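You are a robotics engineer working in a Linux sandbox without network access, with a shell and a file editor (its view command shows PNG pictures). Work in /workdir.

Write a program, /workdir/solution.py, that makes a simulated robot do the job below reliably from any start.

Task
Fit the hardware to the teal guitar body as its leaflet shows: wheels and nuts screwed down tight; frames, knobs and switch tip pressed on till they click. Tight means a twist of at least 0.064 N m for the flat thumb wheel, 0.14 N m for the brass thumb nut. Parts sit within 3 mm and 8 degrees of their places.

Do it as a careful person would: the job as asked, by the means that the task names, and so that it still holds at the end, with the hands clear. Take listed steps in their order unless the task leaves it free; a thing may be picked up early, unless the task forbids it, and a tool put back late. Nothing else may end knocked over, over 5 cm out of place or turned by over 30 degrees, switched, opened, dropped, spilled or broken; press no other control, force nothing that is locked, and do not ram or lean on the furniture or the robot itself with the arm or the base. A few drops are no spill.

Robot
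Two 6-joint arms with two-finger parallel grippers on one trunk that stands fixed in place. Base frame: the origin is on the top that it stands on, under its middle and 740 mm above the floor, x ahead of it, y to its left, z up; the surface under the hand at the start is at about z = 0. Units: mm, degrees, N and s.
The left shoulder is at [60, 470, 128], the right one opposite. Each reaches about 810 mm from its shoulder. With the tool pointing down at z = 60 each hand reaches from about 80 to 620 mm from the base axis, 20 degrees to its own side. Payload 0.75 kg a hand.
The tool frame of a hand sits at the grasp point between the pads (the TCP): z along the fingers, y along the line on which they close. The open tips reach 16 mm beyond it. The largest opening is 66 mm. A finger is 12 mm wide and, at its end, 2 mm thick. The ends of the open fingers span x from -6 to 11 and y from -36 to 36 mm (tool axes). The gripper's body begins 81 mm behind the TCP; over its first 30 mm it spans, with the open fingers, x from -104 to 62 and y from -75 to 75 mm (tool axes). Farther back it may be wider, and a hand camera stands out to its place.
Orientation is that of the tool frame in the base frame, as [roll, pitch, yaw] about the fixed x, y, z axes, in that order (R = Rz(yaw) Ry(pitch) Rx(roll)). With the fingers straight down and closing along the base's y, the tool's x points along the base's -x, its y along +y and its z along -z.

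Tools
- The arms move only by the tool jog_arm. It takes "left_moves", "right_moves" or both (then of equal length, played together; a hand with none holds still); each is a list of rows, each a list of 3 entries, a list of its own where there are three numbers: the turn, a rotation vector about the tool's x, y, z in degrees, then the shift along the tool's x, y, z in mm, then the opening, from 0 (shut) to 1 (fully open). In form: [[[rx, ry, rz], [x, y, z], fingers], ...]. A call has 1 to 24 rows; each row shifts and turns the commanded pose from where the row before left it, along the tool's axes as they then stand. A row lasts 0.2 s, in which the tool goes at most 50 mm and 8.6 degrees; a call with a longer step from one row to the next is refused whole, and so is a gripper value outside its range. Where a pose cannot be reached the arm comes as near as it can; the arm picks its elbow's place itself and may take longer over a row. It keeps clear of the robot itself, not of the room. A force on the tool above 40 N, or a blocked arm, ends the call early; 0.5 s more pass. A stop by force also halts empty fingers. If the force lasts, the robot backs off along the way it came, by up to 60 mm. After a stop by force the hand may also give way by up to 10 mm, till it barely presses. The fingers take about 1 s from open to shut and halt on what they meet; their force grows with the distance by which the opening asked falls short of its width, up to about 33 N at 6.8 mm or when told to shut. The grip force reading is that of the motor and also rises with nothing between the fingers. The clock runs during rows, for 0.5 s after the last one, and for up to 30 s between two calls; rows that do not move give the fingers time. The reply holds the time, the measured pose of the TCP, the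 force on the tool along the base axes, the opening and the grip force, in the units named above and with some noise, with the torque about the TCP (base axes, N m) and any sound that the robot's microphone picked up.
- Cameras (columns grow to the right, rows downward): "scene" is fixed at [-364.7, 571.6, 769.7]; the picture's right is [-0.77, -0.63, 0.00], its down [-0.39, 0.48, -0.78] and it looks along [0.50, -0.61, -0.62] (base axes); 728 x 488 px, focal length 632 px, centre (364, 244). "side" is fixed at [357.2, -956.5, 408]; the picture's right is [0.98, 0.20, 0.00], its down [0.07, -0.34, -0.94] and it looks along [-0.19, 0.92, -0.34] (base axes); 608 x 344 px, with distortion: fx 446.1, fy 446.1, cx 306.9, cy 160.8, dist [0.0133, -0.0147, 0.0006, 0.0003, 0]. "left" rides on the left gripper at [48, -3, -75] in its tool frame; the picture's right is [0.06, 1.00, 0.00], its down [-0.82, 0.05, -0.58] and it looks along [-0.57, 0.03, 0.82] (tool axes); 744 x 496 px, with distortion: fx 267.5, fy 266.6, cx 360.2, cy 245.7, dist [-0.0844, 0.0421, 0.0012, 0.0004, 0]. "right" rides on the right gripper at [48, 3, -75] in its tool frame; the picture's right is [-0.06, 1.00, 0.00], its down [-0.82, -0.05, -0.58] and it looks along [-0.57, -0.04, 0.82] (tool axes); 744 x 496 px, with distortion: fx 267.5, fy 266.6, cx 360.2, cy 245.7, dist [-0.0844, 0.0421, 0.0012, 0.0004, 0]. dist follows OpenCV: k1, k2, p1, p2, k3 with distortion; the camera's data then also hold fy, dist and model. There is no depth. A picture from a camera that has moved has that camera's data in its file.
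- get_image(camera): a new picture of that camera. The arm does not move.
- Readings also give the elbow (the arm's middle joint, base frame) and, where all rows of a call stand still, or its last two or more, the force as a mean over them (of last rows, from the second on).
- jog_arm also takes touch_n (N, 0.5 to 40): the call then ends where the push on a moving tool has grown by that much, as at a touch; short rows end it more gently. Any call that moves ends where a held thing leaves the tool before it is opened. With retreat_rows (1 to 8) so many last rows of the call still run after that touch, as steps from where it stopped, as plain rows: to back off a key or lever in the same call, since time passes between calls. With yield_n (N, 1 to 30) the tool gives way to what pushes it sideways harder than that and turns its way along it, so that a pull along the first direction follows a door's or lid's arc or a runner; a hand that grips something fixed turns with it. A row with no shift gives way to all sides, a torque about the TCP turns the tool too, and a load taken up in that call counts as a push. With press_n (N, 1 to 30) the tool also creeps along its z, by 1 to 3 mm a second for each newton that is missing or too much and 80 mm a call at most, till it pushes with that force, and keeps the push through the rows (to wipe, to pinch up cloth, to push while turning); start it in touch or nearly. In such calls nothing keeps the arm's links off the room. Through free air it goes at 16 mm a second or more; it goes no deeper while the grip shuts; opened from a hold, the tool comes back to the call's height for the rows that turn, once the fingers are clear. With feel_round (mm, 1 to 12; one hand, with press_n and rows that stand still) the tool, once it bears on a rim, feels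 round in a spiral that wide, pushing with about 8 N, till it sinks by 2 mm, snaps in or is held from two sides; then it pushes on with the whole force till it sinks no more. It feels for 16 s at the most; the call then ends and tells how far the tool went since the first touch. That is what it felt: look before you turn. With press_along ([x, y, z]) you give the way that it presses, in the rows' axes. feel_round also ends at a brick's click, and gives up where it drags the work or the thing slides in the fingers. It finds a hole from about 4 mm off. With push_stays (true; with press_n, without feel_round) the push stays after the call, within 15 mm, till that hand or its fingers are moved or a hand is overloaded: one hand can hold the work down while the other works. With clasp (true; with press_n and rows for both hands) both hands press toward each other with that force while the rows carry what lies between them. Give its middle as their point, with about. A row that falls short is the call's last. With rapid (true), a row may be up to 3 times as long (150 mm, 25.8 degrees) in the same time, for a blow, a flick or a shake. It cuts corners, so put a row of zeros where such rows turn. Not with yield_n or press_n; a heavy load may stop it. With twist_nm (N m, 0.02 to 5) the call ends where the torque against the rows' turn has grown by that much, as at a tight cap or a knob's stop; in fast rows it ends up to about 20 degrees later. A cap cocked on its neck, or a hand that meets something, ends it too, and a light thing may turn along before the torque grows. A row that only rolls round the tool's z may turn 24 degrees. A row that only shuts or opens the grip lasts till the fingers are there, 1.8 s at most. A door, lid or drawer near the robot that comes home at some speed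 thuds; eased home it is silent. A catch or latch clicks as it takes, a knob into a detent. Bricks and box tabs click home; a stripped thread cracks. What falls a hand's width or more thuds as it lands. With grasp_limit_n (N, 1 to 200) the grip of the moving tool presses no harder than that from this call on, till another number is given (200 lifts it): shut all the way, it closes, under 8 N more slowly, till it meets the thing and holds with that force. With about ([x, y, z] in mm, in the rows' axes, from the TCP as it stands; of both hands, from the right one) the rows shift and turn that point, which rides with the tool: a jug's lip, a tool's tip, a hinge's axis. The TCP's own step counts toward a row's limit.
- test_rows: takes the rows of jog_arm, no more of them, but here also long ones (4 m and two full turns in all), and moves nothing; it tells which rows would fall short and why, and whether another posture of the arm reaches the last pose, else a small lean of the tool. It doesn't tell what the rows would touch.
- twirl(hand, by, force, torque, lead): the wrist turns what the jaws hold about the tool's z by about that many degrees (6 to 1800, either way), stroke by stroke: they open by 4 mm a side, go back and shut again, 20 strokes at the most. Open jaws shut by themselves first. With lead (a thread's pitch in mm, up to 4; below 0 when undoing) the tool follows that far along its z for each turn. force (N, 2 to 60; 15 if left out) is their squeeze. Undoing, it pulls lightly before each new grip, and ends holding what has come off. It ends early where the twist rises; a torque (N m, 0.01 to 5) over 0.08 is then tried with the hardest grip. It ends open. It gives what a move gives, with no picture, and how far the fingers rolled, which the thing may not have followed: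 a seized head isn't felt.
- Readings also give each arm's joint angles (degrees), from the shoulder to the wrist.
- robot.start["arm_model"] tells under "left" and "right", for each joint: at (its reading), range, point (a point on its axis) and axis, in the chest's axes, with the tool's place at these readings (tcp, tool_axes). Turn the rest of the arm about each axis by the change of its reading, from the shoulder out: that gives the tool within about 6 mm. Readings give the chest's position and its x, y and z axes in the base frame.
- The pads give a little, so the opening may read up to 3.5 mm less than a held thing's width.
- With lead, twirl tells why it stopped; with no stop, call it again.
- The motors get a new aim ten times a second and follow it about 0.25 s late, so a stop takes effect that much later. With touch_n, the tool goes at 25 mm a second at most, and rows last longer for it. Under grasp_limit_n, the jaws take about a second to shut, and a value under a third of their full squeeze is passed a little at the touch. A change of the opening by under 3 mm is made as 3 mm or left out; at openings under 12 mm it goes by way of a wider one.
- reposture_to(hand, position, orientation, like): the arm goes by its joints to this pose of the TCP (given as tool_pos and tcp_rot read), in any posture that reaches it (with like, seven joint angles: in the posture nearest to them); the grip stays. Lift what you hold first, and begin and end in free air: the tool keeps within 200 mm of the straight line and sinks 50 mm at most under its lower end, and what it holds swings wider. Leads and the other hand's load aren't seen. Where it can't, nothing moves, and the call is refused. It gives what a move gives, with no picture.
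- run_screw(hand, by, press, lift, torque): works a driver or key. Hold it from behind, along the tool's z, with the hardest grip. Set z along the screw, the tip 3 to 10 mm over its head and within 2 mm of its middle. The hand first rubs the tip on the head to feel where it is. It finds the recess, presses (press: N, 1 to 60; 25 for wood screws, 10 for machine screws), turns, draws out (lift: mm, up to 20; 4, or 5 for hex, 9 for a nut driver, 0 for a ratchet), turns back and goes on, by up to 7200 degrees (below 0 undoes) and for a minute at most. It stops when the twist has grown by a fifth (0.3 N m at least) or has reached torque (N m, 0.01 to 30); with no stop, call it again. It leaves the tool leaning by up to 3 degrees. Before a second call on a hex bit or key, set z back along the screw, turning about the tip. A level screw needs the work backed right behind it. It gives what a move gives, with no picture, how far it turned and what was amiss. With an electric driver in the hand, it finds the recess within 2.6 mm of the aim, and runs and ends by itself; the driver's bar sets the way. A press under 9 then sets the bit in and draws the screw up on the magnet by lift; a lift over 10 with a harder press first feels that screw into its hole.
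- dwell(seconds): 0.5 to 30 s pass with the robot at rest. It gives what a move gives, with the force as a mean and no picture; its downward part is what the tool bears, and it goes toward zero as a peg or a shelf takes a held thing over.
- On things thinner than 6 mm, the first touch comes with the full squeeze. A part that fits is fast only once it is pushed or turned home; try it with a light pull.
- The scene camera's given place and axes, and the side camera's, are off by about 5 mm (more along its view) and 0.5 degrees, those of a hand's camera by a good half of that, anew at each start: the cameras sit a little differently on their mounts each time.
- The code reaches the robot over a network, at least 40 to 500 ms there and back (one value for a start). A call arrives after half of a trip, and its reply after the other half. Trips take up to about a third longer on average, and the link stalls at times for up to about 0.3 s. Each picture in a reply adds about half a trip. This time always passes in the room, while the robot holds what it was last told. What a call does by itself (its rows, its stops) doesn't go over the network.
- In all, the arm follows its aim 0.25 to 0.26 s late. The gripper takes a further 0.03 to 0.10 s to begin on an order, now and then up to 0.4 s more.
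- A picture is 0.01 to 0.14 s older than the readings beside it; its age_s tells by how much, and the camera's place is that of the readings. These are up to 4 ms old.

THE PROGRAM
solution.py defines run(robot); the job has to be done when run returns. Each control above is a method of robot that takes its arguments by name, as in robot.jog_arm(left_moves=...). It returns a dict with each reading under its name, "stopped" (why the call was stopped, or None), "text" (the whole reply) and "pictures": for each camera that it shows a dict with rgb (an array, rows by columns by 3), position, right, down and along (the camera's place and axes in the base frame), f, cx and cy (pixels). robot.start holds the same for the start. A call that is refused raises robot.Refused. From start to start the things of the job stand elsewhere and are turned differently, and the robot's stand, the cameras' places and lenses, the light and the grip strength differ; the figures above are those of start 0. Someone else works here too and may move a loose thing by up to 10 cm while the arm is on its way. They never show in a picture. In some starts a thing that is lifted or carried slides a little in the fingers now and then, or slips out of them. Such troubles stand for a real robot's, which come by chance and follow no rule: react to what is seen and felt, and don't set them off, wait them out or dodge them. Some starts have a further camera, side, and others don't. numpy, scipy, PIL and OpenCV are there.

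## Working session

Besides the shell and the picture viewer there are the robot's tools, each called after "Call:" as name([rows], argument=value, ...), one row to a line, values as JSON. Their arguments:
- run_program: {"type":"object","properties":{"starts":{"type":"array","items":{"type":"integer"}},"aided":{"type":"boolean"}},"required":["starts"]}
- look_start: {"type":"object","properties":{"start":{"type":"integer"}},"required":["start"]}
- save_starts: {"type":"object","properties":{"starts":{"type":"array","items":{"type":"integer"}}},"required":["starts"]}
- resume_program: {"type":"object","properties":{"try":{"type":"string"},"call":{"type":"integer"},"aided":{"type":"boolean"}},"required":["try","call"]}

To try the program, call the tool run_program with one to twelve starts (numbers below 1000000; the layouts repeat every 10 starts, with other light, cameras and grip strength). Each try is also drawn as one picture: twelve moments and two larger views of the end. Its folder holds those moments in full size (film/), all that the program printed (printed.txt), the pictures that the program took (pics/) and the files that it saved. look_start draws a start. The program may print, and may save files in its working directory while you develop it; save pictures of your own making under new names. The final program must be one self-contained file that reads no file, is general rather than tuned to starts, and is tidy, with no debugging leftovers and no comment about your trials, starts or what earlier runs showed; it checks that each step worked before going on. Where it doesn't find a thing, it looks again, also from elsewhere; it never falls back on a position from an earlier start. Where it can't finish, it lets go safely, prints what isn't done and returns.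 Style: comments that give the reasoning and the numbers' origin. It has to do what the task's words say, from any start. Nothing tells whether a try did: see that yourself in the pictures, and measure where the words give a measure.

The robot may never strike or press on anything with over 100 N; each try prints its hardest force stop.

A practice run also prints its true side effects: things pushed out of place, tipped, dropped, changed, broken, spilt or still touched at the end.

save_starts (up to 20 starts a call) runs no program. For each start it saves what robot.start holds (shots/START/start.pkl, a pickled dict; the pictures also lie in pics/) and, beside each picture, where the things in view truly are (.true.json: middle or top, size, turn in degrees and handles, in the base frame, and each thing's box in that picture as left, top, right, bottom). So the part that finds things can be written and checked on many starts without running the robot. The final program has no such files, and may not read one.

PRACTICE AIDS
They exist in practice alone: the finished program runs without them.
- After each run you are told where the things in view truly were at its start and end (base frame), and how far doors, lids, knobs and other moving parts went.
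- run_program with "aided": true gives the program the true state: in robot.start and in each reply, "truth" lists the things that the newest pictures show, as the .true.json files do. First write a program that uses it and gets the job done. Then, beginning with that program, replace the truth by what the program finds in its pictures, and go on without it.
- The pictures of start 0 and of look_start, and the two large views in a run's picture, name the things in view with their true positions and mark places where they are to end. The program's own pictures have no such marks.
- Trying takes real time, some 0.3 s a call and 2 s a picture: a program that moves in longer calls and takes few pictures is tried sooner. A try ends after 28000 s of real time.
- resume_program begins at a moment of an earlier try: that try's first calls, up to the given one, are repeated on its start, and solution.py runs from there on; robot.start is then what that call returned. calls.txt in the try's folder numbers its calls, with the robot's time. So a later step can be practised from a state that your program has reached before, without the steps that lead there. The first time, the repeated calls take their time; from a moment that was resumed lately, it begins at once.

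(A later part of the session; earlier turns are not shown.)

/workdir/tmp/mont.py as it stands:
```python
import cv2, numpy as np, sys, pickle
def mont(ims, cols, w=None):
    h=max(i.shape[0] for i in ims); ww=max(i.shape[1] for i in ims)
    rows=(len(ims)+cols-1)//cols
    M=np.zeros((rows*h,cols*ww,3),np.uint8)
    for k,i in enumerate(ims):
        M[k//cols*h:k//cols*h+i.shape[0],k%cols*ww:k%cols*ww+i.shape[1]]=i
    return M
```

```bash
cd /workdir; cat > solution.py <<'E'
import numpy as np, pickle, time
from scipy.spatial.transform import Rotation as Rot
def R_of(rpy): return Rot.from_euler('xyz',rpy,degrees=True).as_matrix()
DOWN=np.diag([-1.,1,-1])
def run(robot):
    s=robot.start
    print([m for m in dir(robot) if not m.startswith('_')])
    print(s.get('truth'))
    cmd={h:[np.array(s[h+'_tool_pos']),R_of(s[h+'_tcp_rot'])] for h in('left','right')}
    log=[]
    def go(h,p,R,g=1,**k):
        p0,R0=cmd[h]; p=np.array(p,float)
        rv=Rot.from_matrix(R0.T@R).as_rotvec(degrees=True)
        n=int(max(1,np.ceil(np.linalg.norm(p-p0)/35),np.ceil(np.linalg.norm(rv)/7)))
        rows=[];Rc=R0
        for i in range(n):
            rows.append([list(rv/n),list(Rc.T@(p-p0)/n),g]); Rc=Rc@Rot.from_rotvec(rv/n,degrees=True).as_matrix()
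        rows+=[[[0,0,0],[0,0,0],g]]*2
        t=time.time()
        r=robot.jog_arm(**{h+'_moves':rows},**k); cmd[h]=[p,R]
        print('GO',h,p,Rot.from_matrix(R).as_euler('xyz',degrees=True).round(1),'->',r[h+'_tool_pos'],r[h+'_tcp_rot'],r[h+'_force'],r['stopped'],list(r['pictures']),round(time.time()-t,2),r['clock'])
        return r
    def pic(c):
        t=time.time(); r=robot.get_image(camera=c); print('pic',round(time.time()-t,2),list(r.keys())); log.append(r); return r
    Ry=lambda a:Rot.from_euler('y',a,degrees=True).as_matrix()
    r=go('left',[330,250,260],DOWN); print(r['text'])
    r=go('left',[330,20,260],DOWN); r=pic('left'); print(r['text'])
    go('left',[330,20,150],DOWN); pic('left')
    go('left',[400,20,230],Ry(-50)@DOWN); pic('left')
    for y in (110,40,-30,-100):
      for x,z in ((500,235),(470,180),(440,120)):
        go('left',[x,y,z],Ry(-45)@DOWN); pic('left')
      go('left',[440,y,200],Ry(-45)@DOWN)
    pic('scene')
    pickle.dump(log,open('log.pkl','wb'))
E
```

```text
(no output)
```

Call:
run_program(starts=[0], aided=true)

```text
start 0: the program ran to its end; ended at 38 s after 36 calls; force stops 0; side effects: none; picture: runs/003_start0/film.png
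truly, at the start (base frame, mm): silver pickup middle [85.0, 195.0, 17.0], turned 68.0 degrees; black pickup middle [299.0, 231.0, 17.0], turned -29.0 degrees; silver bridge middle [535.0, -346.0, 7.0], turned 93.0 degrees; black tailpiece middle [77.0, -309.0, 6.0], turned -106.0 degrees; black switch ring middle [432.0, 236.0, 16.0], turned -91.0 degrees; white pickguard middle [432.0, 341.0, 16.0], turned -91.0 degrees; cream pickup frame middle [195.0, 278.0, 5.0], turned -61.0 degrees; cream pickup frame middle [315.0, 328.0, 5.0], turned -68.0 degrees; flat thumb wheel middle [363.0, -298.0, 15.0], turned -94.0 degrees; brass thumb nut middle [266.0, -422.0, 6.0], turned -98.0 degrees; flat thumb wheel middle [418.0, -302.0, 15.0], turned -94.0 degrees; brass thumb nut middle [332.0, -426.0, 12.0], turned 137.0 degrees; gold guitar knob middle [191.0, -454.0, 8.0], turned -104.0 degrees; gold guitar knob middle [245.0, -258.0, 8.0], turned -179.0 degrees; black guitar knob middle [138.0, -103.0, 8.0], turned 57.0 degrees; black guitar knob middle [520.0, -270.0, 8.0], turned 73.0 degrees
truly, at the end (base frame, mm): silver pickup middle [85.0, 195.0, 17.0], turned 68.0 degrees; black pickup middle [299.0, 231.0, 17.0], turned -29.0 degrees; silver bridge middle [535.0, -346.0, 7.0], turned 93.0 degrees; black tailpiece middle [77.0, -309.0, 6.0], turned -106.0 degrees; black switch ring middle [432.0, 236.0, 16.0], turned -91.0 degrees; white pickguard middle [432.0, 341.0, 16.0], turned -91.0 degrees; cream pickup frame middle [195.0, 278.0, 5.0], turned -61.0 degrees; cream pickup frame middle [315.0, 328.0, 5.0], turned -68.0 degrees; flat thumb wheel middle [363.0, -298.0, 15.0], turned -94.0 degrees; brass thumb nut middle [266.0, -422.0, 6.0], turned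 -98.0 degrees; flat thumb wheel middle [418.0, -302.0, 15.0], turned -94.0 degrees; brass thumb nut middle [332.0, -426.0, 12.0], turned 137.0 degrees; gold guitar knob middle [191.0, -454.0, 8.0], turned -104.0 degrees; gold guitar knob middle [245.0, -258.0, 8.0], turned -179.0 degrees; black guitar knob middle [138.0, -103.0, 8.0], turned 57.0 degrees; black guitar knob middle [520.0, -270.0, 8.0], turned 73.0 degrees
 169.4] [177.9, 44.7, 178.5] [6.5, -6.1, 1.2] None [] 0.39 13.6
pic 0.44 ['stopped', 'text', 'taken', 'truth', 'pictures']
GO left [440. 110. 120.] [180.  45. 180.] -> [442.0, 133.8, 119.9] [179.1, 45.4, 179.4] [1.9, -2.4, 1.4] None [] 0.34 15.3
pic 0.47 ['stopped', 'text', 'taken', 'truth', 'pictures']
GO left [440. 110. 200.] [180.  45. 180.] -> [440.3, 136.1, 185.7] [177.4, 44.5, 178.5] [0.8, -0.7, -4.0] None [] 0.47 17.2
GO left [500.  40. 235.] [180.  45. 180.] -> [495.9, 60.0, 229.8] [178.6, 45.1, 178.7] [-6.9, 10.4, -2.6] None [] 0.48 18.9
pic 0.5 ['stopped', 'text', 'taken', 'truth', 'pictures']
GO left [470.  40. 180.] [180.  45. 180.] -> [471.0, 61.7, 166.5] [177.5, 44.6, 178.3] [6.9, -9.5, 0.7] None [] 0.35 20.6
pic 0.47 ['stopped', 'text', 'taken', 'truth', 'pictures']
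GO left [440.  40. 120.] [180.  45. 180.] -> [442.1, 64.1, 111.0] [177.8, 44.9, 178.6] [4.2, -6.8, -0.1] None [] 0.38 22.3
pic 0.6 ['stopped', 'text', 'taken', 'truth', 'pictures']
GO left [440.  40. 200.] [180.  45. 180.] -> [441.7, 64.2, 182.0] [176.8, 44.5, 178.1] [0.2, 1.1, -3.6] None [] 0.46 24.3
GO left [500. -30. 235.] [180.  45. 180.] -> [489.7, -3.1, 225.8] [178.4, 45.2, 178.5] [-5.4, 8.6, -1.7] None [] 0.4 25.7
pic 0.5 ['stopped', 'text', 'taken', 'truth', 'pictures']
GO left [470. -30. 180.] [180.  45. 180.] -> [465.0, -0.1, 157.7] [177.1, 44.5, 177.9] [7.5, -12.8, 1.2] None [] 0.36 27.5
pic 0.54 ['stopped', 'text', 'taken', 'truth', 'pictures']
GO left [440. -30. 120.] [180.  45. 180.] -> [434.8, 1.0, 98.8] [177.2, 44.8, 178.1] [5.3, -10.6, -0.2] None [] 0.4 29.2
pic 0.44 ['stopped', 'text', 'taken', 'truth', 'pictures']
GO left [440. -30. 200.] [180.  45. 180.] -> [434.8, 2.1, 173.6] [176.4, 44.6, 177.8] [-0.3, 0.6, -4.4] None [] 0.48 31.1
GO left [ 500. -100.  235.] [180.  45. 180.] -> [455.6, -32.6, 204.9] [178.4, 45.3, 178.6] [-3.1, 5.1, -0.4] None [] 0.39 32.3
pic 0.47 ['stopped', 'text', 'taken', 'truth', 'pictures']
GO left [ 470. -100.  180.] [180.  45. 180.] -> [429.6, -30.3, 136.4] [176.8, 44.7, 177.7] [6.4, -13.8, 0.8] None [] 1.6 34.1
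pic 0.5 ['stopped', 'text', 'taken', 'truth', 'pictures']
GO left [ 440. -100.  120.] [180.  45. 180.] -> [401.2, -28.1, 78.8] [177.0, 44.9, 177.9] [4.0, -11.6, -2.0] None [] 0.43 35.9
pic 0.49 ['stopped', 'text', 'taken', 'truth', 'pictures']
GO left [ 440. -100.  200.] [180.  45. 180.] -> [401.4, -27.0, 152.4] [176.2, 44.8, 177.8] [0.4, 0.8, -4.1] None [] 0.42 37.8
pic 0.46 ['stopped', 'text', 'taken', 'truth', 'pictures']
```

```bash
cd /workdir; ls runs/003_start0 runs/003_start0/pics | head -80; head -c 5000 runs/003_start0/printed.txt | cut -c1-1200; cat runs/003_start0/calls.txt | head -8 | cut -c1-300
```

```text
runs/003_start0:
calls.txt
film
film.png
log.pkl
pics
printed.txt
solution.py

runs/003_start0/pics:
000_left.json
000_left.png
000_right.json
000_right.png
000_scene.json
000_scene.png
000_side.json
000_side.png
003_left.json
003_left.png
006_left.json
006_left.png
008_left.json
008_left.png
011_left.json
011_left.png
013_left.json
013_left.png
015_left.json
015_left.png
019_left.json
019_left.png
021_left.json
021_left.png
024_left.json
024_left.png
027_left.json
027_left.png
030_left.json
030_left.png
032_left.json
032_left.png
035_left.json
035_left.png
038_left.json
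038_left.png
040_left.json
040_left.png
043_scene.json
043_scene.png
['Refused', 'start']
[{'name': 'silver pickup', 'centre': [85.0, 195.0, 17.0], 'size': [38.0, 70.0, 34.0], 'yaw': 68.0, 'tilt': 0, 'foot_top_z': [0.0, 34.0]}, {'name': 'black pickup', 'centre': [299.0, 231.0, 17.0], 'size': [38.0, 70.0, 34.0], 'yaw': -29.0, 'tilt': 0, 'foot_top_z': [0.0, 34.0]}, {'name': 'silver bridge', 'centre': [535.0, -346.0, 7.0], 'size': [14.0, 90.0, 14.0], 'yaw': 93.0, 'tilt': 0, 'foot_top_z': [0.0, 14.0]}, {'name': 'black tailpiece', 'centre': [77.0, -309.0, 6.0], 'size': [19.0, 104.0, 12.0], 'yaw': -106.0, 'tilt': 0, 'foot_top_z': [0.0, 12.0]}, {'name': 'black switch ring', 'centre': [432.0, 236.0, 16.0], 'size': [35.0, 35.0, 3.0], 'yaw': -91.0, 'tilt': 0, 'foot_top_z': [14.0, 17.0]}, {'name': 'white pickguard', 'centre': [432.0, 341.0, 16.0], 'size': [100.0, 41.0, 3.0], 'yaw': -91.0, 'tilt': 0, 'foot_top_z': [14.0, 17.0]}, {'name': 'cream pickup frame', 'centre': [195.0, 278.0, 5.0], 'size': [47.0, 90.0, 9.0], 'yaw': -61.0, 'tilt': 0, 'foot_top_z': [0.0, 9.0]}, {'name': 'cream pickup frame', 'centre': [315.0, 328.0, 5.0], 'size': [47.0, 90.0, 9.0], 'yaw': -68.0, 'tilt': 0, 'foot_top_z': [0.0, 9.0]}, {'name': 'flat thumb wheel', 'centre': [363.0, -298.0, 15.0], 'size': [19.0, 
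GO left [330. 250. 260.] [180.   0. 180.] -> [329.4, 251.0, 258.0] [179.4, 0.0, 179.8] [-3.5, 3.5, -3.0] None [] 0.57 2.4
clock: 2.4
left_tool_pos: [329.4, 251.0, 258.0]
left_tcp_rot: [179.4, 0.0, 179.8]
left_force: [-3.5, 3.5, -3.0]
left_mean force: [-3.75, 3.35, -3.5]
left_moment: [0.04, 0.08, -0.04]
left_width: 66.0
left_grasp_force: 0.0
left_joint angles: [39.3, -1.8, 0.0, 86.4, -0.4, 95.8, 39.0]
left_elbow: [98.8, 438.1, 430.1]
right_tool_pos: [313.2, -331.9, 325.2]
right_tcp_rot: [-179.6, -0.8, -179.9]
right_force: [0.7, 0.0, 0.1]
right_mean force: [0.12, 0.66, 0.2]
right_moment: [-0.03, -0.02, -0.05]
right_width: 66.0
right_grasp_force: 0.0
right_joint angles: [28.5, -10.1, 0.0, 82.4, 0.1, 108.6, 28.4]
right_elbow: [65.0, -467.0, 434.0]
left joints allow a turn about the tool's z of: [210.0, -130.0]
chest position: [-0.1, -0.1, 127.9]
chest axes: [[1.0, 0.0, 0.0], [0.0, 1.0, 0.0], [0.0, 0.0, 1.0]]
GO left [330.  20. 260.] [180.   0. 180.] -> [331.0, 41.8, 255.6] [179.0, 0.3, 179.7] [-3.1, 6.1, -2.1] None [] 0.58 4.6
pic 0.56 ['stopped', 'text', 'taken', 'truth', 'pictures']
taken
GO left [330.  20. 150.] [180.   0. 180.] -> [331.5, 41.7, 136.3] [178.3, 0.0, 179.7] [6.5, -10.8, 2.6] None [] 0.51 6.8
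pic 0.53 ['stopped', 'text', 'taken', 'truth', 'pictures']
GO left [400.  20. 230.] [180.  50. 180.] -> [401.8, 41.1, 217.3] [177.2, 49.9, 178.1] [4.5, -9.0, 1.4] None [] 0.7 9.8
pic 0.46 ['stopped', 'text', 'taken', 'truth', 'pictures']
GO left [500. 110. 235.] [180.  45. 180.] -> [499.2, 132.5, 221.3] [177.8, 44.4, 178.5] [2.2, -4.5, -0.7] None [] 0.47 11.9
pic 0.53 ['stopped', 'text', 'taken', 'truth', 'pictures']
GO left [470. 110. 180.] [180.  45. 180.] -> [471.7, 132.1, 169.4] [177.9, 44.7, 178.5] [6.5, -6.1, 1.2] None [] 0.39 13.6
pic 0.44 ['stopped', 'text', 'taken', 'truth', 'pictures']
GO left [440. 110. 120.] [180.  45. 180.] -> [442.0, 133.8, 119.9] [179.1, 45.4, 179.4] [1.9, -2.4, 1.4] None [] 0.34 15.3
pic 0.47 ['stopped', 'text', 'taken', 'truth', 'pictures']
GO left [440. 110. 200.] [180.  45. 180.] -> [440.3, 136.1, 185.7] [177.4, 44.5, 178.5] [0.8, -0.7, -4.0] None [] 0.47 17.2
GO left [500.  40. 235.] [180.  45. 180.] -> [495.9, 60.0, 229.8] [178.6, 45.1, 178.7] [-6.9, 10.4, -2.6] None [] 0.48 18.9
pic 0.5 ['stopped', 'text', 'taken', 'truth', 'pictures']
GO left [470.  40. 180.] [180.  45. 180.] -> [471.0, 61.7, 166.5] [177.5, 44.6, 178.3] [6.9, -9.5, 0.7] None [] 0.35 20.6
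pic 0.47 ['stopped', 'text', 'taken', 'truth', 'pictures']
GO left [440.  40. 120.] [180.  45. 180.] -> [442.1, 64.1, 111.0] [177.8, 44.9, 178.6] [4.2, -6.8, -0.1] None [] 0.38 22.3
pic 0.6 ['stopped', 'text', 'taken', 'truth', 'pictures']
GO left [440.  40. 200.] [180.  45. 180
1 2.4 s jog_arm
2 4.6 s jog_arm
3 4.8 s get_image
4 6.8 s jog_arm
5 7.0 s get_image
6 9.8 s jog_arm
7 9.9 s get_image
8 11.9 s jog_arm
```

```bash
cd /workdir; python3 -c "
import sys; sys.path.insert(0,'tmp')
from mont import *
P='runs/003_start0/pics/'
f=lambda n:cv2.imread(P+f'{n:03d}_left.png')[::-1,::-1]
cv2.imwrite('tmp/a.png',mont([f(n) for n in (3,6,8,11)],2))
cv2.imwrite('tmp/b.png',mont([f(n) for n in (13,19,21,27)],2))
"
```

```text
(no output)
```

View /workdir/tmp/a.png

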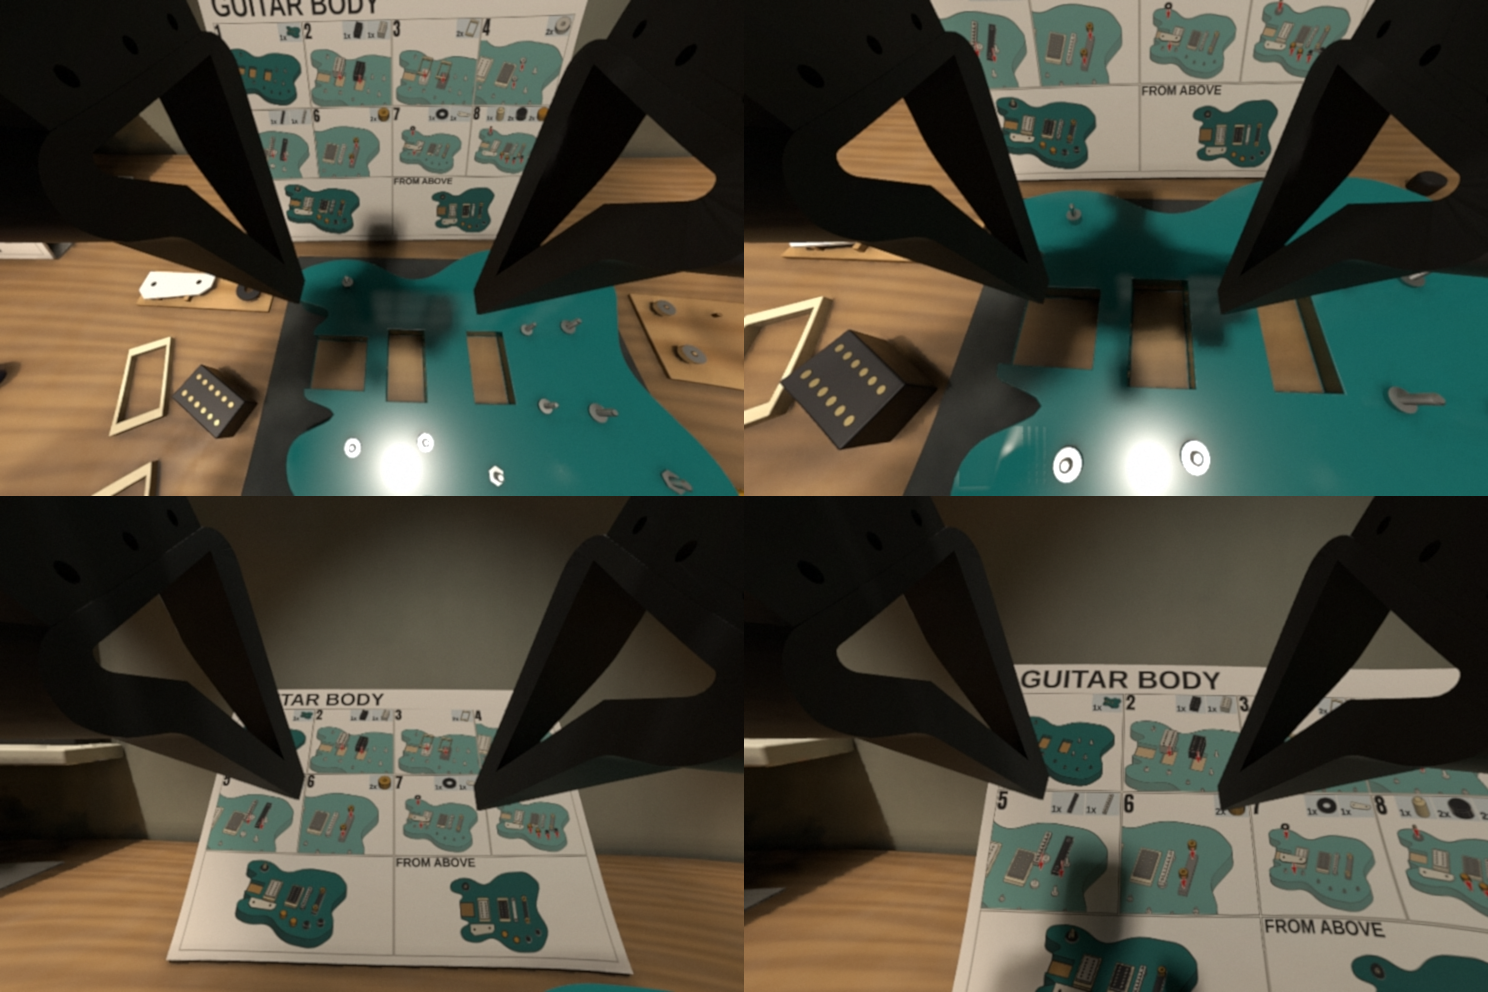

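View /workdir/tmp/b.png

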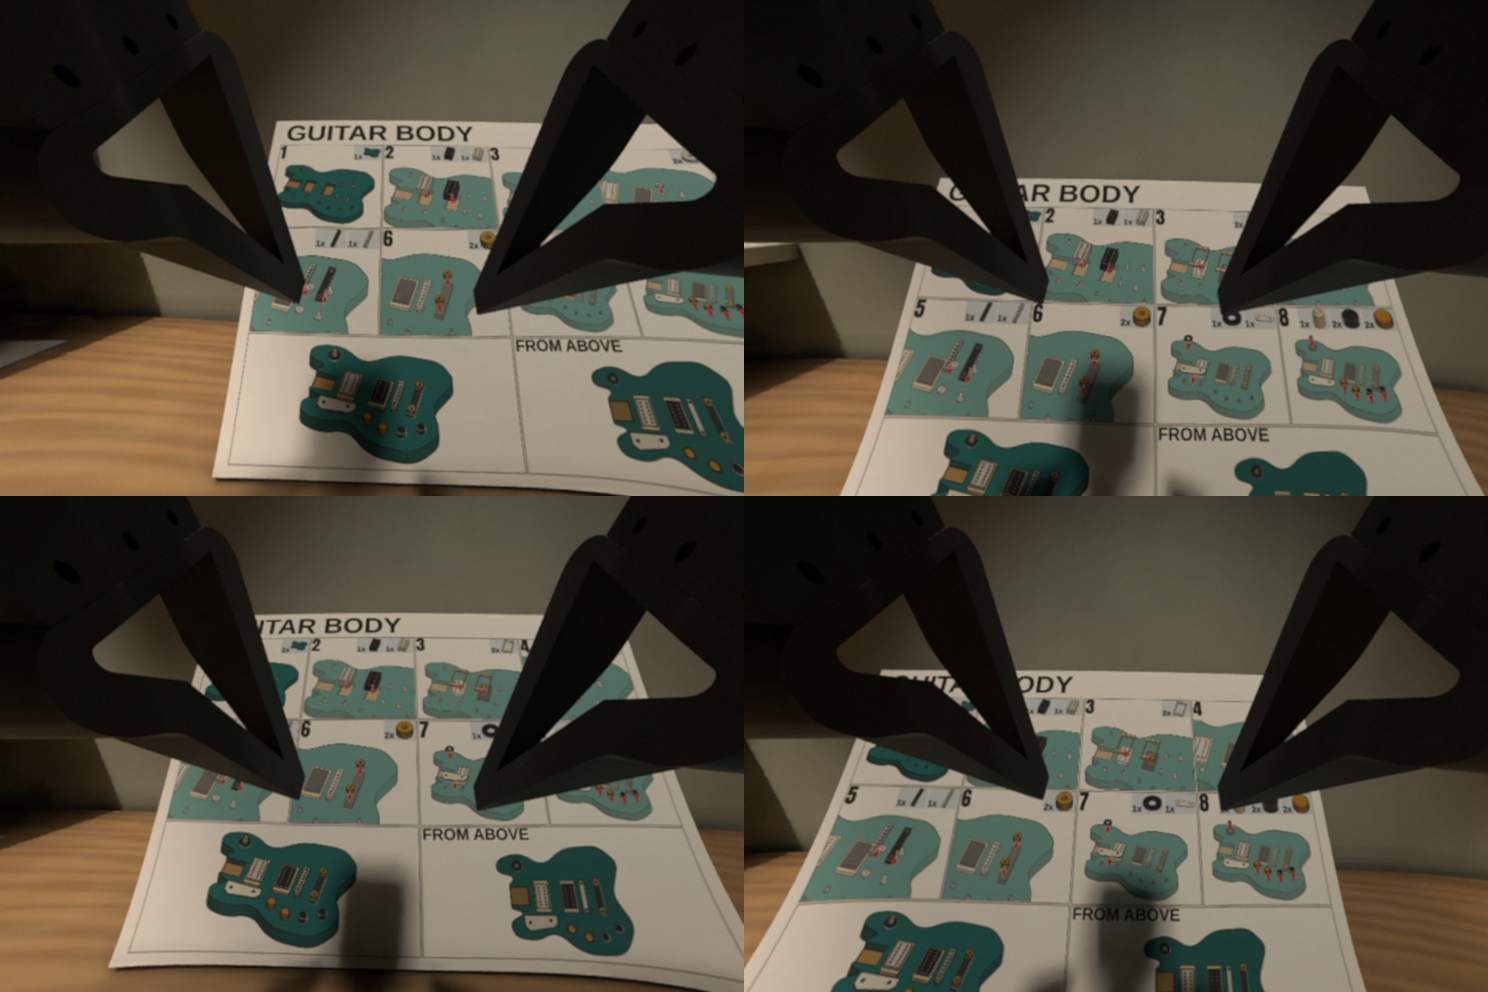

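```bash
cd /workdir; cat > solution.py <<'E'
import numpy as np, pickle, time
from scipy.spatial.transform import Rotation as Rot
def R_of(rpy): return Rot.from_euler('xyz',rpy,degrees=True).as_matrix()
DOWN=np.diag([-1.,1,-1])
def run(robot):
    s=robot.start
    cmd={h:[np.array(s[h+'_tool_pos']),R_of(s[h+'_tcp_rot'])] for h in('left','right')}
    log=[]; last={}
    def go(h,p,R,g=1,**k):
        p0,R0=cmd[h]; p=np.array(p,float)
        rv=Rot.from_matrix(R0.T@R).as_rotvec(degrees=True)
        n=int(max(1,np.ceil(np.linalg.norm(p-p0)/35),np.ceil(np.linalg.norm(rv)/7)))
        rows=[];Rc=R0
        for i in range(n):
            rows.append([list(rv/n),list(Rc.T@(p-p0)/n),g]); Rc=Rc@Rot.from_rotvec(rv/n,degrees=True).as_matrix()
        rows+=[[[0,0,0],[0,0,0],g]]*2
        r=robot.jog_arm(**{h+'_moves':rows},**k); cmd[h]=[p,R]; last['r']=r
        if np.linalg.norm(p-r[h+'_tool_pos'])>18 or r['stopped']: print('GO',h,p,'->',r[h+'_tool_pos'],r[h+'_tcp_rot'],r['stopped'],[l for l in r['text'].split('\n') if not l.startswith(('left_','right_','chest'))])
        return r
    def pic(c):
        r=robot.get_image(camera=c); log.append((c,r['pictures'][c],{k:v for k,v in last['r'].items() if k!='pictures'})); return r
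    Ry=lambda a:Rot.from_euler('y',a,degrees=True).as_matrix()
    Rz=lambda a:Rot.from_euler('z',a,degrees=True).as_matrix()
    go('left',[330,330,240],DOWN); pic('left')
    go('right',[330,-330,240],DOWN); pic('right')
    for h,sg in(('right',-1),('left',1)):
        for p,yaw in(([330,sg*150,170],0),([300,sg*100,130],0),([250,sg*60,110],0),([380,sg*100,110],0),([350,sg*100,110],-sg*45),([350,sg*150,110],-sg*90),([300,sg*50,110],-sg*90),([330,sg*150,170],0)):
            go(h,p,Rz(yaw)@DOWN); pic(h)
        for y in (sg*100,sg*20):
            for x,z in ((600,235),(560,180),(520,120),(490,85)):
                go(h,[x-10,y,z],Ry(-35)@DOWN); pic(h)
            go(h,[480,y,200],Ry(-35)@DOWN)
        go(h,[330,sg*330,240],DOWN)
    pic('scene')
    pickle.dump(log,open('log.pkl','wb'))
E
```

```text
(no output)
```

Call:
run_program(starts=[3])

```text
start 3: the program ran to its end; ended at 82 s after 75 calls; force stops 0; side effects: none; picture: runs/004_start3/film.png
truly, at the start (base frame, mm): silver pickup middle [136.0, 221.0, 17.0], turned -84.0 degrees; black pickup middle [259.0, 302.0, 17.0], turned -7.0 degrees; silver bridge middle [537.0, -322.0, 7.0], turned -69.0 degrees; black tailpiece middle [242.0, -353.0, 6.0], turned -96.0 degrees; black switch ring middle [434.0, 235.0, 16.0], turned -93.0 degrees; white pickguard middle [438.0, 340.0, 16.0], turned -93.0 degrees; cream pickup frame middle [345.0, 242.0, 5.0], turned -91.0 degrees; cream pickup frame middle [566.0, 279.0, 5.0], turned 84.0 degrees; flat thumb wheel middle [365.0, -305.0, 15.0], turned -90.0 degrees; brass thumb nut middle [283.0, -399.0, 6.0], turned 103.0 degrees; flat thumb wheel middle [420.0, -305.0, 15.0], turned -90.0 degrees; brass thumb nut middle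 [231.0, -453.0, 6.0], turned 74.0 degrees; gold guitar knob middle [133.0, -142.0, 8.0], turned 61.0 degrees; gold guitar knob middle [291.0, -302.0, 8.0], turned -88.0 degrees; black guitar knob middle [9.0, -281.0, 8.0], turned -73.0 degrees; black guitar knob middle [36.0, -175.0, 8.0], turned -143.0 degrees
truly, at the end (base frame, mm): silver pickup middle [136.0, 221.0, 17.0], turned -84.0 degrees; black pickup middle [259.0, 302.0, 17.0], turned -7.0 degrees; silver bridge middle [537.0, -322.0, 7.0], turned -69.0 degrees; black tailpiece middle [242.0, -353.0, 6.0], turned -96.0 degrees; black switch ring middle [434.0, 235.0, 16.0], turned -93.0 degrees; white pickguard middle [438.0, 340.0, 16.0], turned -93.0 degrees; cream pickup frame middle [345.0, 242.0, 5.0], turned -91.0 degrees; cream pickup frame middle [566.0, 279.0, 5.0], turned 84.0 degrees; flat thumb wheel middle [365.0, -305.0, 15.0], turned -90.0 degrees; brass thumb nut middle [283.0, -399.0, 6.0], turned 103.0 degrees; flat thumb wheel middle [420.0, -305.0, 15.0], turned -90.0 degrees; brass thumb nut middle [231.0, -453.0, 6.0], turned 74.0 degrees; gold guitar knob middle [133.0, -142.0, 8.0], turned 61.0 degrees; gold guitar knob middle [291.0, -302.0, 8.0], turned -88.0 degrees; black guitar knob middle [9.0, -281.0, 8.0], turned -73.0 degrees; black guitar knob middle [36.0, -175.0, 8.0], turned -143.0 degrees
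"]
GO right [480. -20.  85.] -> [398.4, -58.7, 64.7] [-178.3, 30.5, -179.2] None ['clock: 38.6', "right joints allow a turn about the tool's z of: [90.0, -250.0]"]
GO right [480. -20. 200.] -> [402.4, -56.5, 176.6] [-177.7, 30.4, -178.7] None ['clock: 40.5', "right joints allow a turn about the tool's z of: [110.0, -240.0]"]
GO right [ 330. -330.  240.] -> [258.7, -364.4, 239.8] [179.9, -3.5, -180.0] None ['clock: 43.5', "right joints allow a turn about the tool's z of: [140.0, -200.0]"]
GO left [590. 100. 235.] -> [562.3, 101.6, 230.3] [-179.2, 31.3, 179.9] None ['clock: 63.9', 'left hand out of reach, approached as far as the arm can: row 8 (row 8: the arm is stretched; short by 26.0 mm and 3.0 degrees)', "left joints allow a turn about the tool's z of: [210.0, -130.0]"]
GO left [550. 100. 180.] -> [524.8, 104.0, 164.9] [179.6, 30.4, 179.8] None ['clock: 65.5', "left joints allow a turn about the tool's z of: [220.0, -120.0]"]
GO left [510. 100. 120.] -> [480.4, 105.8, 109.6] [179.6, 30.7, 179.9] None ['clock: 67.3', "left joints allow a turn about the tool's z of: [230.0, -110.0]"]
GO left [480. 100.  85.] -> [448.0, 105.4, 77.2] [179.6, 30.9, 179.9] None ['clock: 68.8', "left joints allow a turn about the tool's z of: [240.0, -100.0]"]
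GO left [480. 100. 200.] -> [448.4, 103.3, 186.7] [179.0, 30.6, 179.2] None ['clock: 70.7', "left joints allow a turn about the tool's z of: [230.0, -110.0]"]
GO left [590.  20. 235.] -> [519.0, 51.7, 220.9] [-179.1, 31.8, -179.9] None ['clock: 72.1', 'left hand out of reach, approached as far as the arm can: row 4 (row 4: the arm is stretched; short by 25.0 mm and 0.0 degrees)', "left joints allow a turn about the tool's z of: [220.0, -130.0]"]
GO left [550.  20. 180.] -> [478.2, 57.2, 150.1] [178.6, 30.2, 179.3] None ['clock: 73.8', "left joints allow a turn about the tool's z of: [230.0, -110.0]"]
GO left [510.  20. 120.] -> [436.9, 55.2, 98.0] [179.3, 30.9, 179.7] None ['clock: 75.5', "left joints allow a turn about the tool's z of: [240.0, -100.0]"]
GO left [480.  20.  85.] -> [404.9, 55.7, 67.1] [179.3, 31.1, 179.7] None ['clock: 77.0', "left joints allow a turn about the tool's z of: [250.0, -100.0]"]
GO left [480.  20. 200.] -> [408.5, 54.9, 176.9] [178.7, 30.8, 179.1] None ['clock: 79.0', "left joints allow a turn about the tool's z of: [240.0, -110.0]"]
GO left [330. 330. 240.] -> [263.0, 366.6, 237.3] [-178.9, -3.1, 179.9] None ['clock: 81.9', "left joints allow a turn about the tool's z of: [200.0, -150.0]"]
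```

```bash
cd /workdir; python3 -c "
import sys; sys.path.insert(0,'tmp')
from mont import *
L=pickle.load(open('runs/004_start3/log.pkl','rb'))
print(len(L))
f=lambda n:L[n][1]['rgb'][::-1,::-1,::-1]
cv2.imwrite('tmp/a.png',mont([f(n) for n in (2,3,4,7,8,21)],2))
g=lambda n:cv2.resize(f(n)[130:496,130:650],None,fx=1.45,fy=1.45,interpolation=cv2.INTER_CUBIC)
cv2.imwrite('tmp/b.png',mont([g(n) for n in (10,11,26,27)],2))
"; head -5 runs/004_start3/printed.txt | cut -c1-400
```

```text
35
GO right [ 590. -100.  235.] -> [559.0, -103.1, 222.2] [-178.9, 30.2, -179.1] None ['clock: 25.5', 'right hand out of reach, approached as far as the arm can: row 8 (row 8: the arm is stretched; short by 33.0 mm and 4.0 degrees)', "right joints allow a turn about the tool's z of: [140.0, -210.0]"]
GO right [ 550. -100.  180.] -> [516.8, -103.1, 161.7] [-178.3, 29.9, -179.1] None ['clock: 27.1', "right joints allow a turn about the tool's z of: [120.0, -220.0]"]
GO right [ 510. -100.  120.] -> [472.2, -106.5, 107.4] [-178.3, 30.1, -179.3] None ['clock: 28.9', "right joints allow a turn about the tool's z of: [110.0, -230.0]"]
GO right [ 480. -100.   85.] -> [439.8, -106.9, 75.6] [-178.3, 30.3, -179.2] None ['clock: 30.4', "right joints allow a turn about the tool's z of: [100.0, -240.0]"]
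GO right [ 480. -100.  200.] -> [444.2, -104.3, 186.4] [-177.9, 30.1, -178.9] None ['clock: 32.3', "right joints allow a turn about the tool's z of: [110.0, -230.0]"]
```

View /workdir/tmp/a.png

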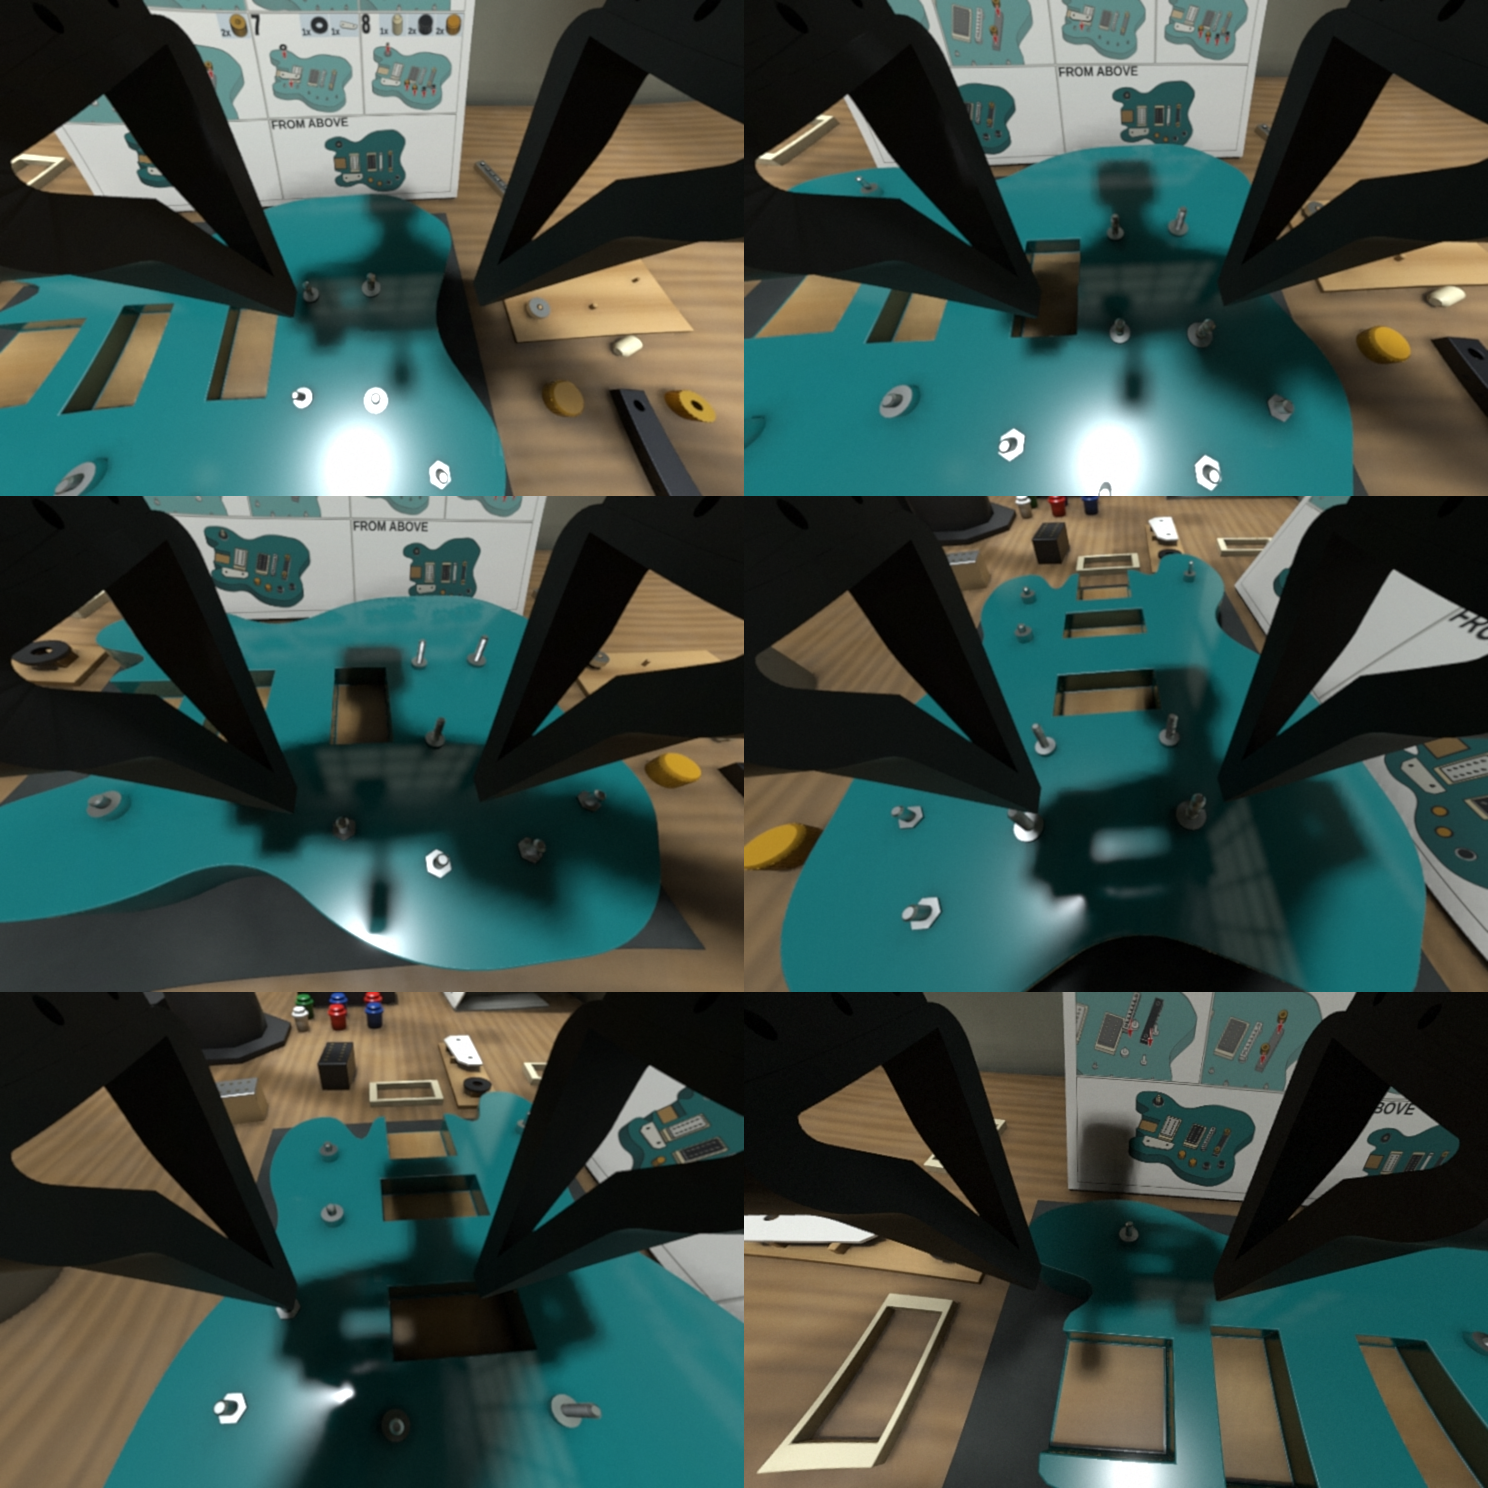

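View /workdir/tmp/b.png

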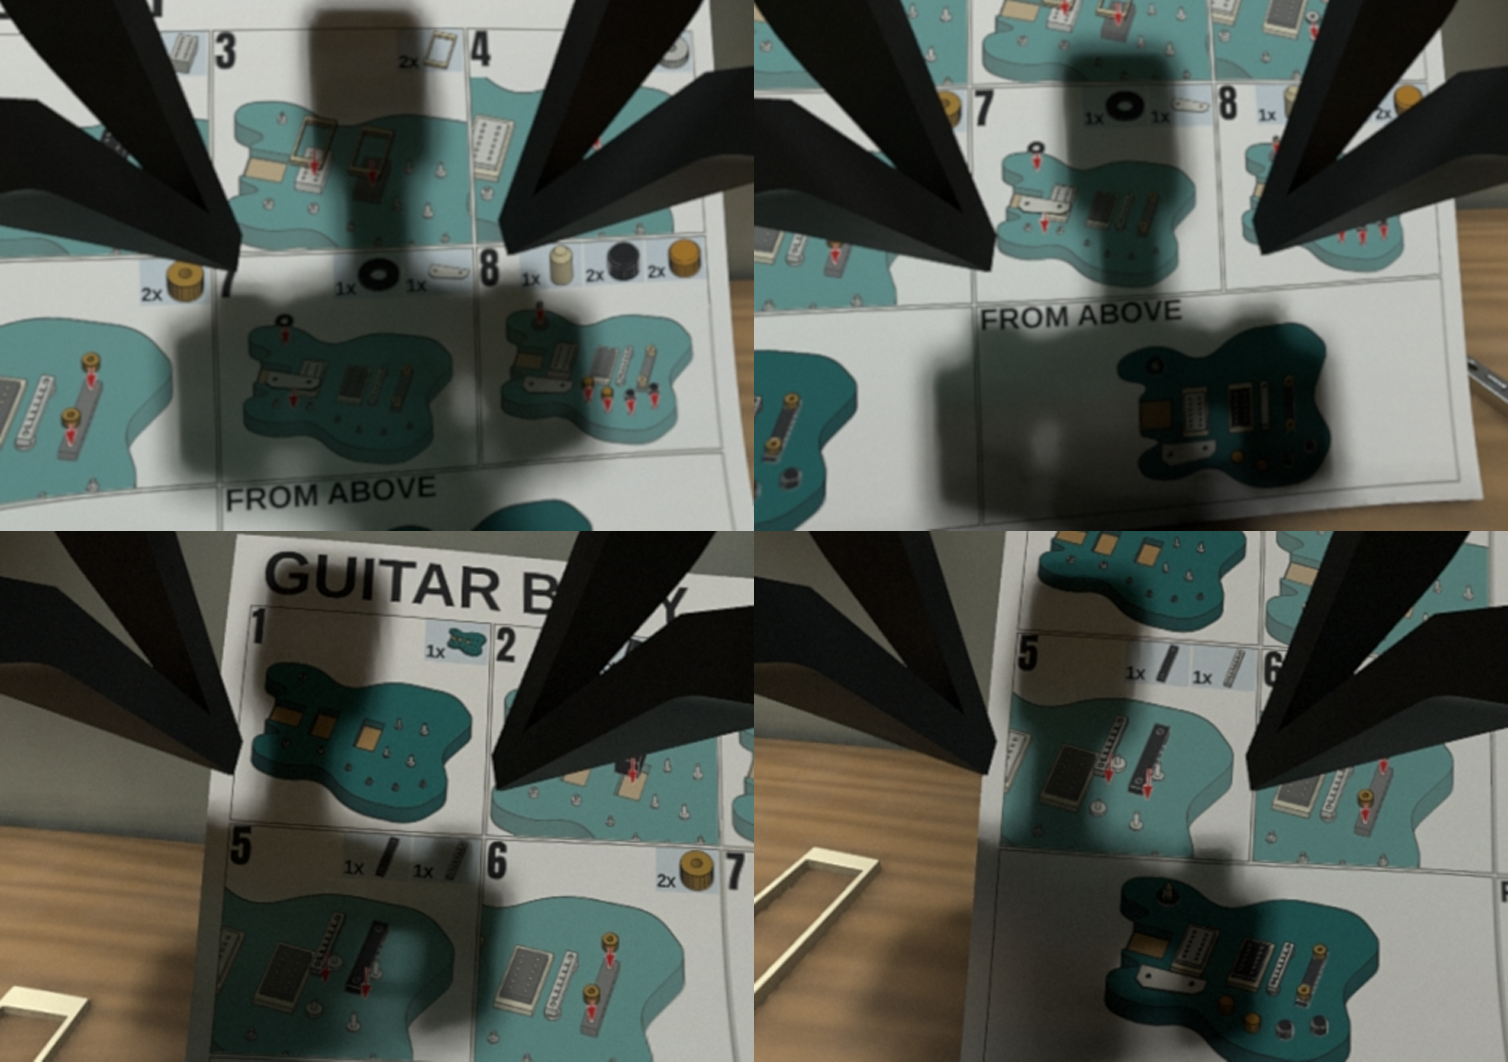

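```bash
cd /workdir; python3 -c "
import sys; sys.path.insert(0,'tmp')
from mont import *
from scipy.spatial.transform import Rotation as Rot
np.set_printoptions(precision=3,suppress=True,linewidth=200)
ims=[]
for s in range(20):
    d=pickle.load(open(f'shots/{s}/start.pkl','rb'))
    for h in ('left','right'):
        p=d['pictures'][h]; R=Rot.from_euler('xyz',d[h+'_tcp_rot'],degrees=True).as_matrix()
        if h=='left' and s<12 or s<2: print(s,h,p['f'],p.get('fy'),p['cx'],p['cy'],p.get('dist'),p.get('model'),R.T@(p['position']-d[h+'_tool_pos']),R.T@p['along'])
    if s<12: ims.append(cv2.resize(d['pictures']['right']['rgb'][::-1,::-1,::-1],None,fx=.66,fy=.66,interpolation=cv2.INTER_AREA))
cv2.imwrite('tmp/a.png',mont(ims,3))
"
```

```text
0 left 267.5 266.6 360.2 245.7 [-0.084  0.042  0.001  0.     0.   ] radial [ 48.279  -2.382 -75.105] [-0.574  0.033  0.818]
0 right 267.5 266.6 360.2 245.7 [-0.084  0.042  0.001  0.     0.   ] radial [ 47.157   3.551 -75.876] [-0.574 -0.036  0.818]
1 left 267.5 266.6 360.2 245.7 [-0.084  0.042  0.001  0.     0.   ] radial [ 48.301  -2.835 -75.276] [-0.573  0.033  0.819]
1 right 267.5 266.6 360.2 245.7 [-0.084  0.042  0.001  0.     0.   ] radial [ 47.589   3.155 -75.806] [-0.574 -0.035  0.818]
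2 left 267.5 266.6 360.2 245.7 [-0.084  0.042  0.001  0.     0.   ] radial [ 48.343  -3.051 -74.991] [-0.573  0.033  0.819]
3 left 267.5 266.6 360.2 245.7 [-0.084  0.042  0.001  0.     0.   ] radial [ 47.063  -3.437 -75.209] [-0.574  0.035  0.818]
4 left 267.5 266.6 360.2 245.7 [-0.084  0.042  0.001  0.     0.   ] radial [ 47.284  -3.225 -74.92 ] [-0.575  0.035  0.818]
5 left 267.5 266.6 360.2 245.7 [-0.084  0.042  0.001  0.     0.   ] radial [ 48.359  -1.873 -74.453] [-0.572  0.034  0.819]
6 left 267.5 266.6 360.2 245.7 [-0.084  0.042  0.001  0.     0.   ] radial [ 48.418  -3.261 -75.016] [-0.576  0.035  0.817]
7 left 267.5 266.6 360.2 245.7 [-0.084  0.042  0.001  0.     0.   ] radial [ 47.089  -3.111 -74.836] [-0.574  0.036  0.818]
8 left 267.5 266.6 360.2 245.7 [-0.084  0.042  0.001  0.     0.   ] radial [ 47.684  -2.069 -75.122] [-0.573  0.034  0.819]
9 left 267.5 266.6 360.2 245.7 [-0.084  0.042  0.001  0.     0.   ] radial [ 48.4    -1.987 -75.266] [-0.574  0.033  0.818]
10 left 267.5 266.6 360.2 245.7 [-0.084  0.042  0.001  0.     0.   ] radial [ 47.278  -2.28  -75.026] [-0.574  0.036  0.818]
11 left 267.5 266.6 360.2 245.7 [-0.084  0.042  0.001  0.     0.   ] radial [ 48.135  -3.396 -75.614] [-0.574  0.034  0.818]
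```

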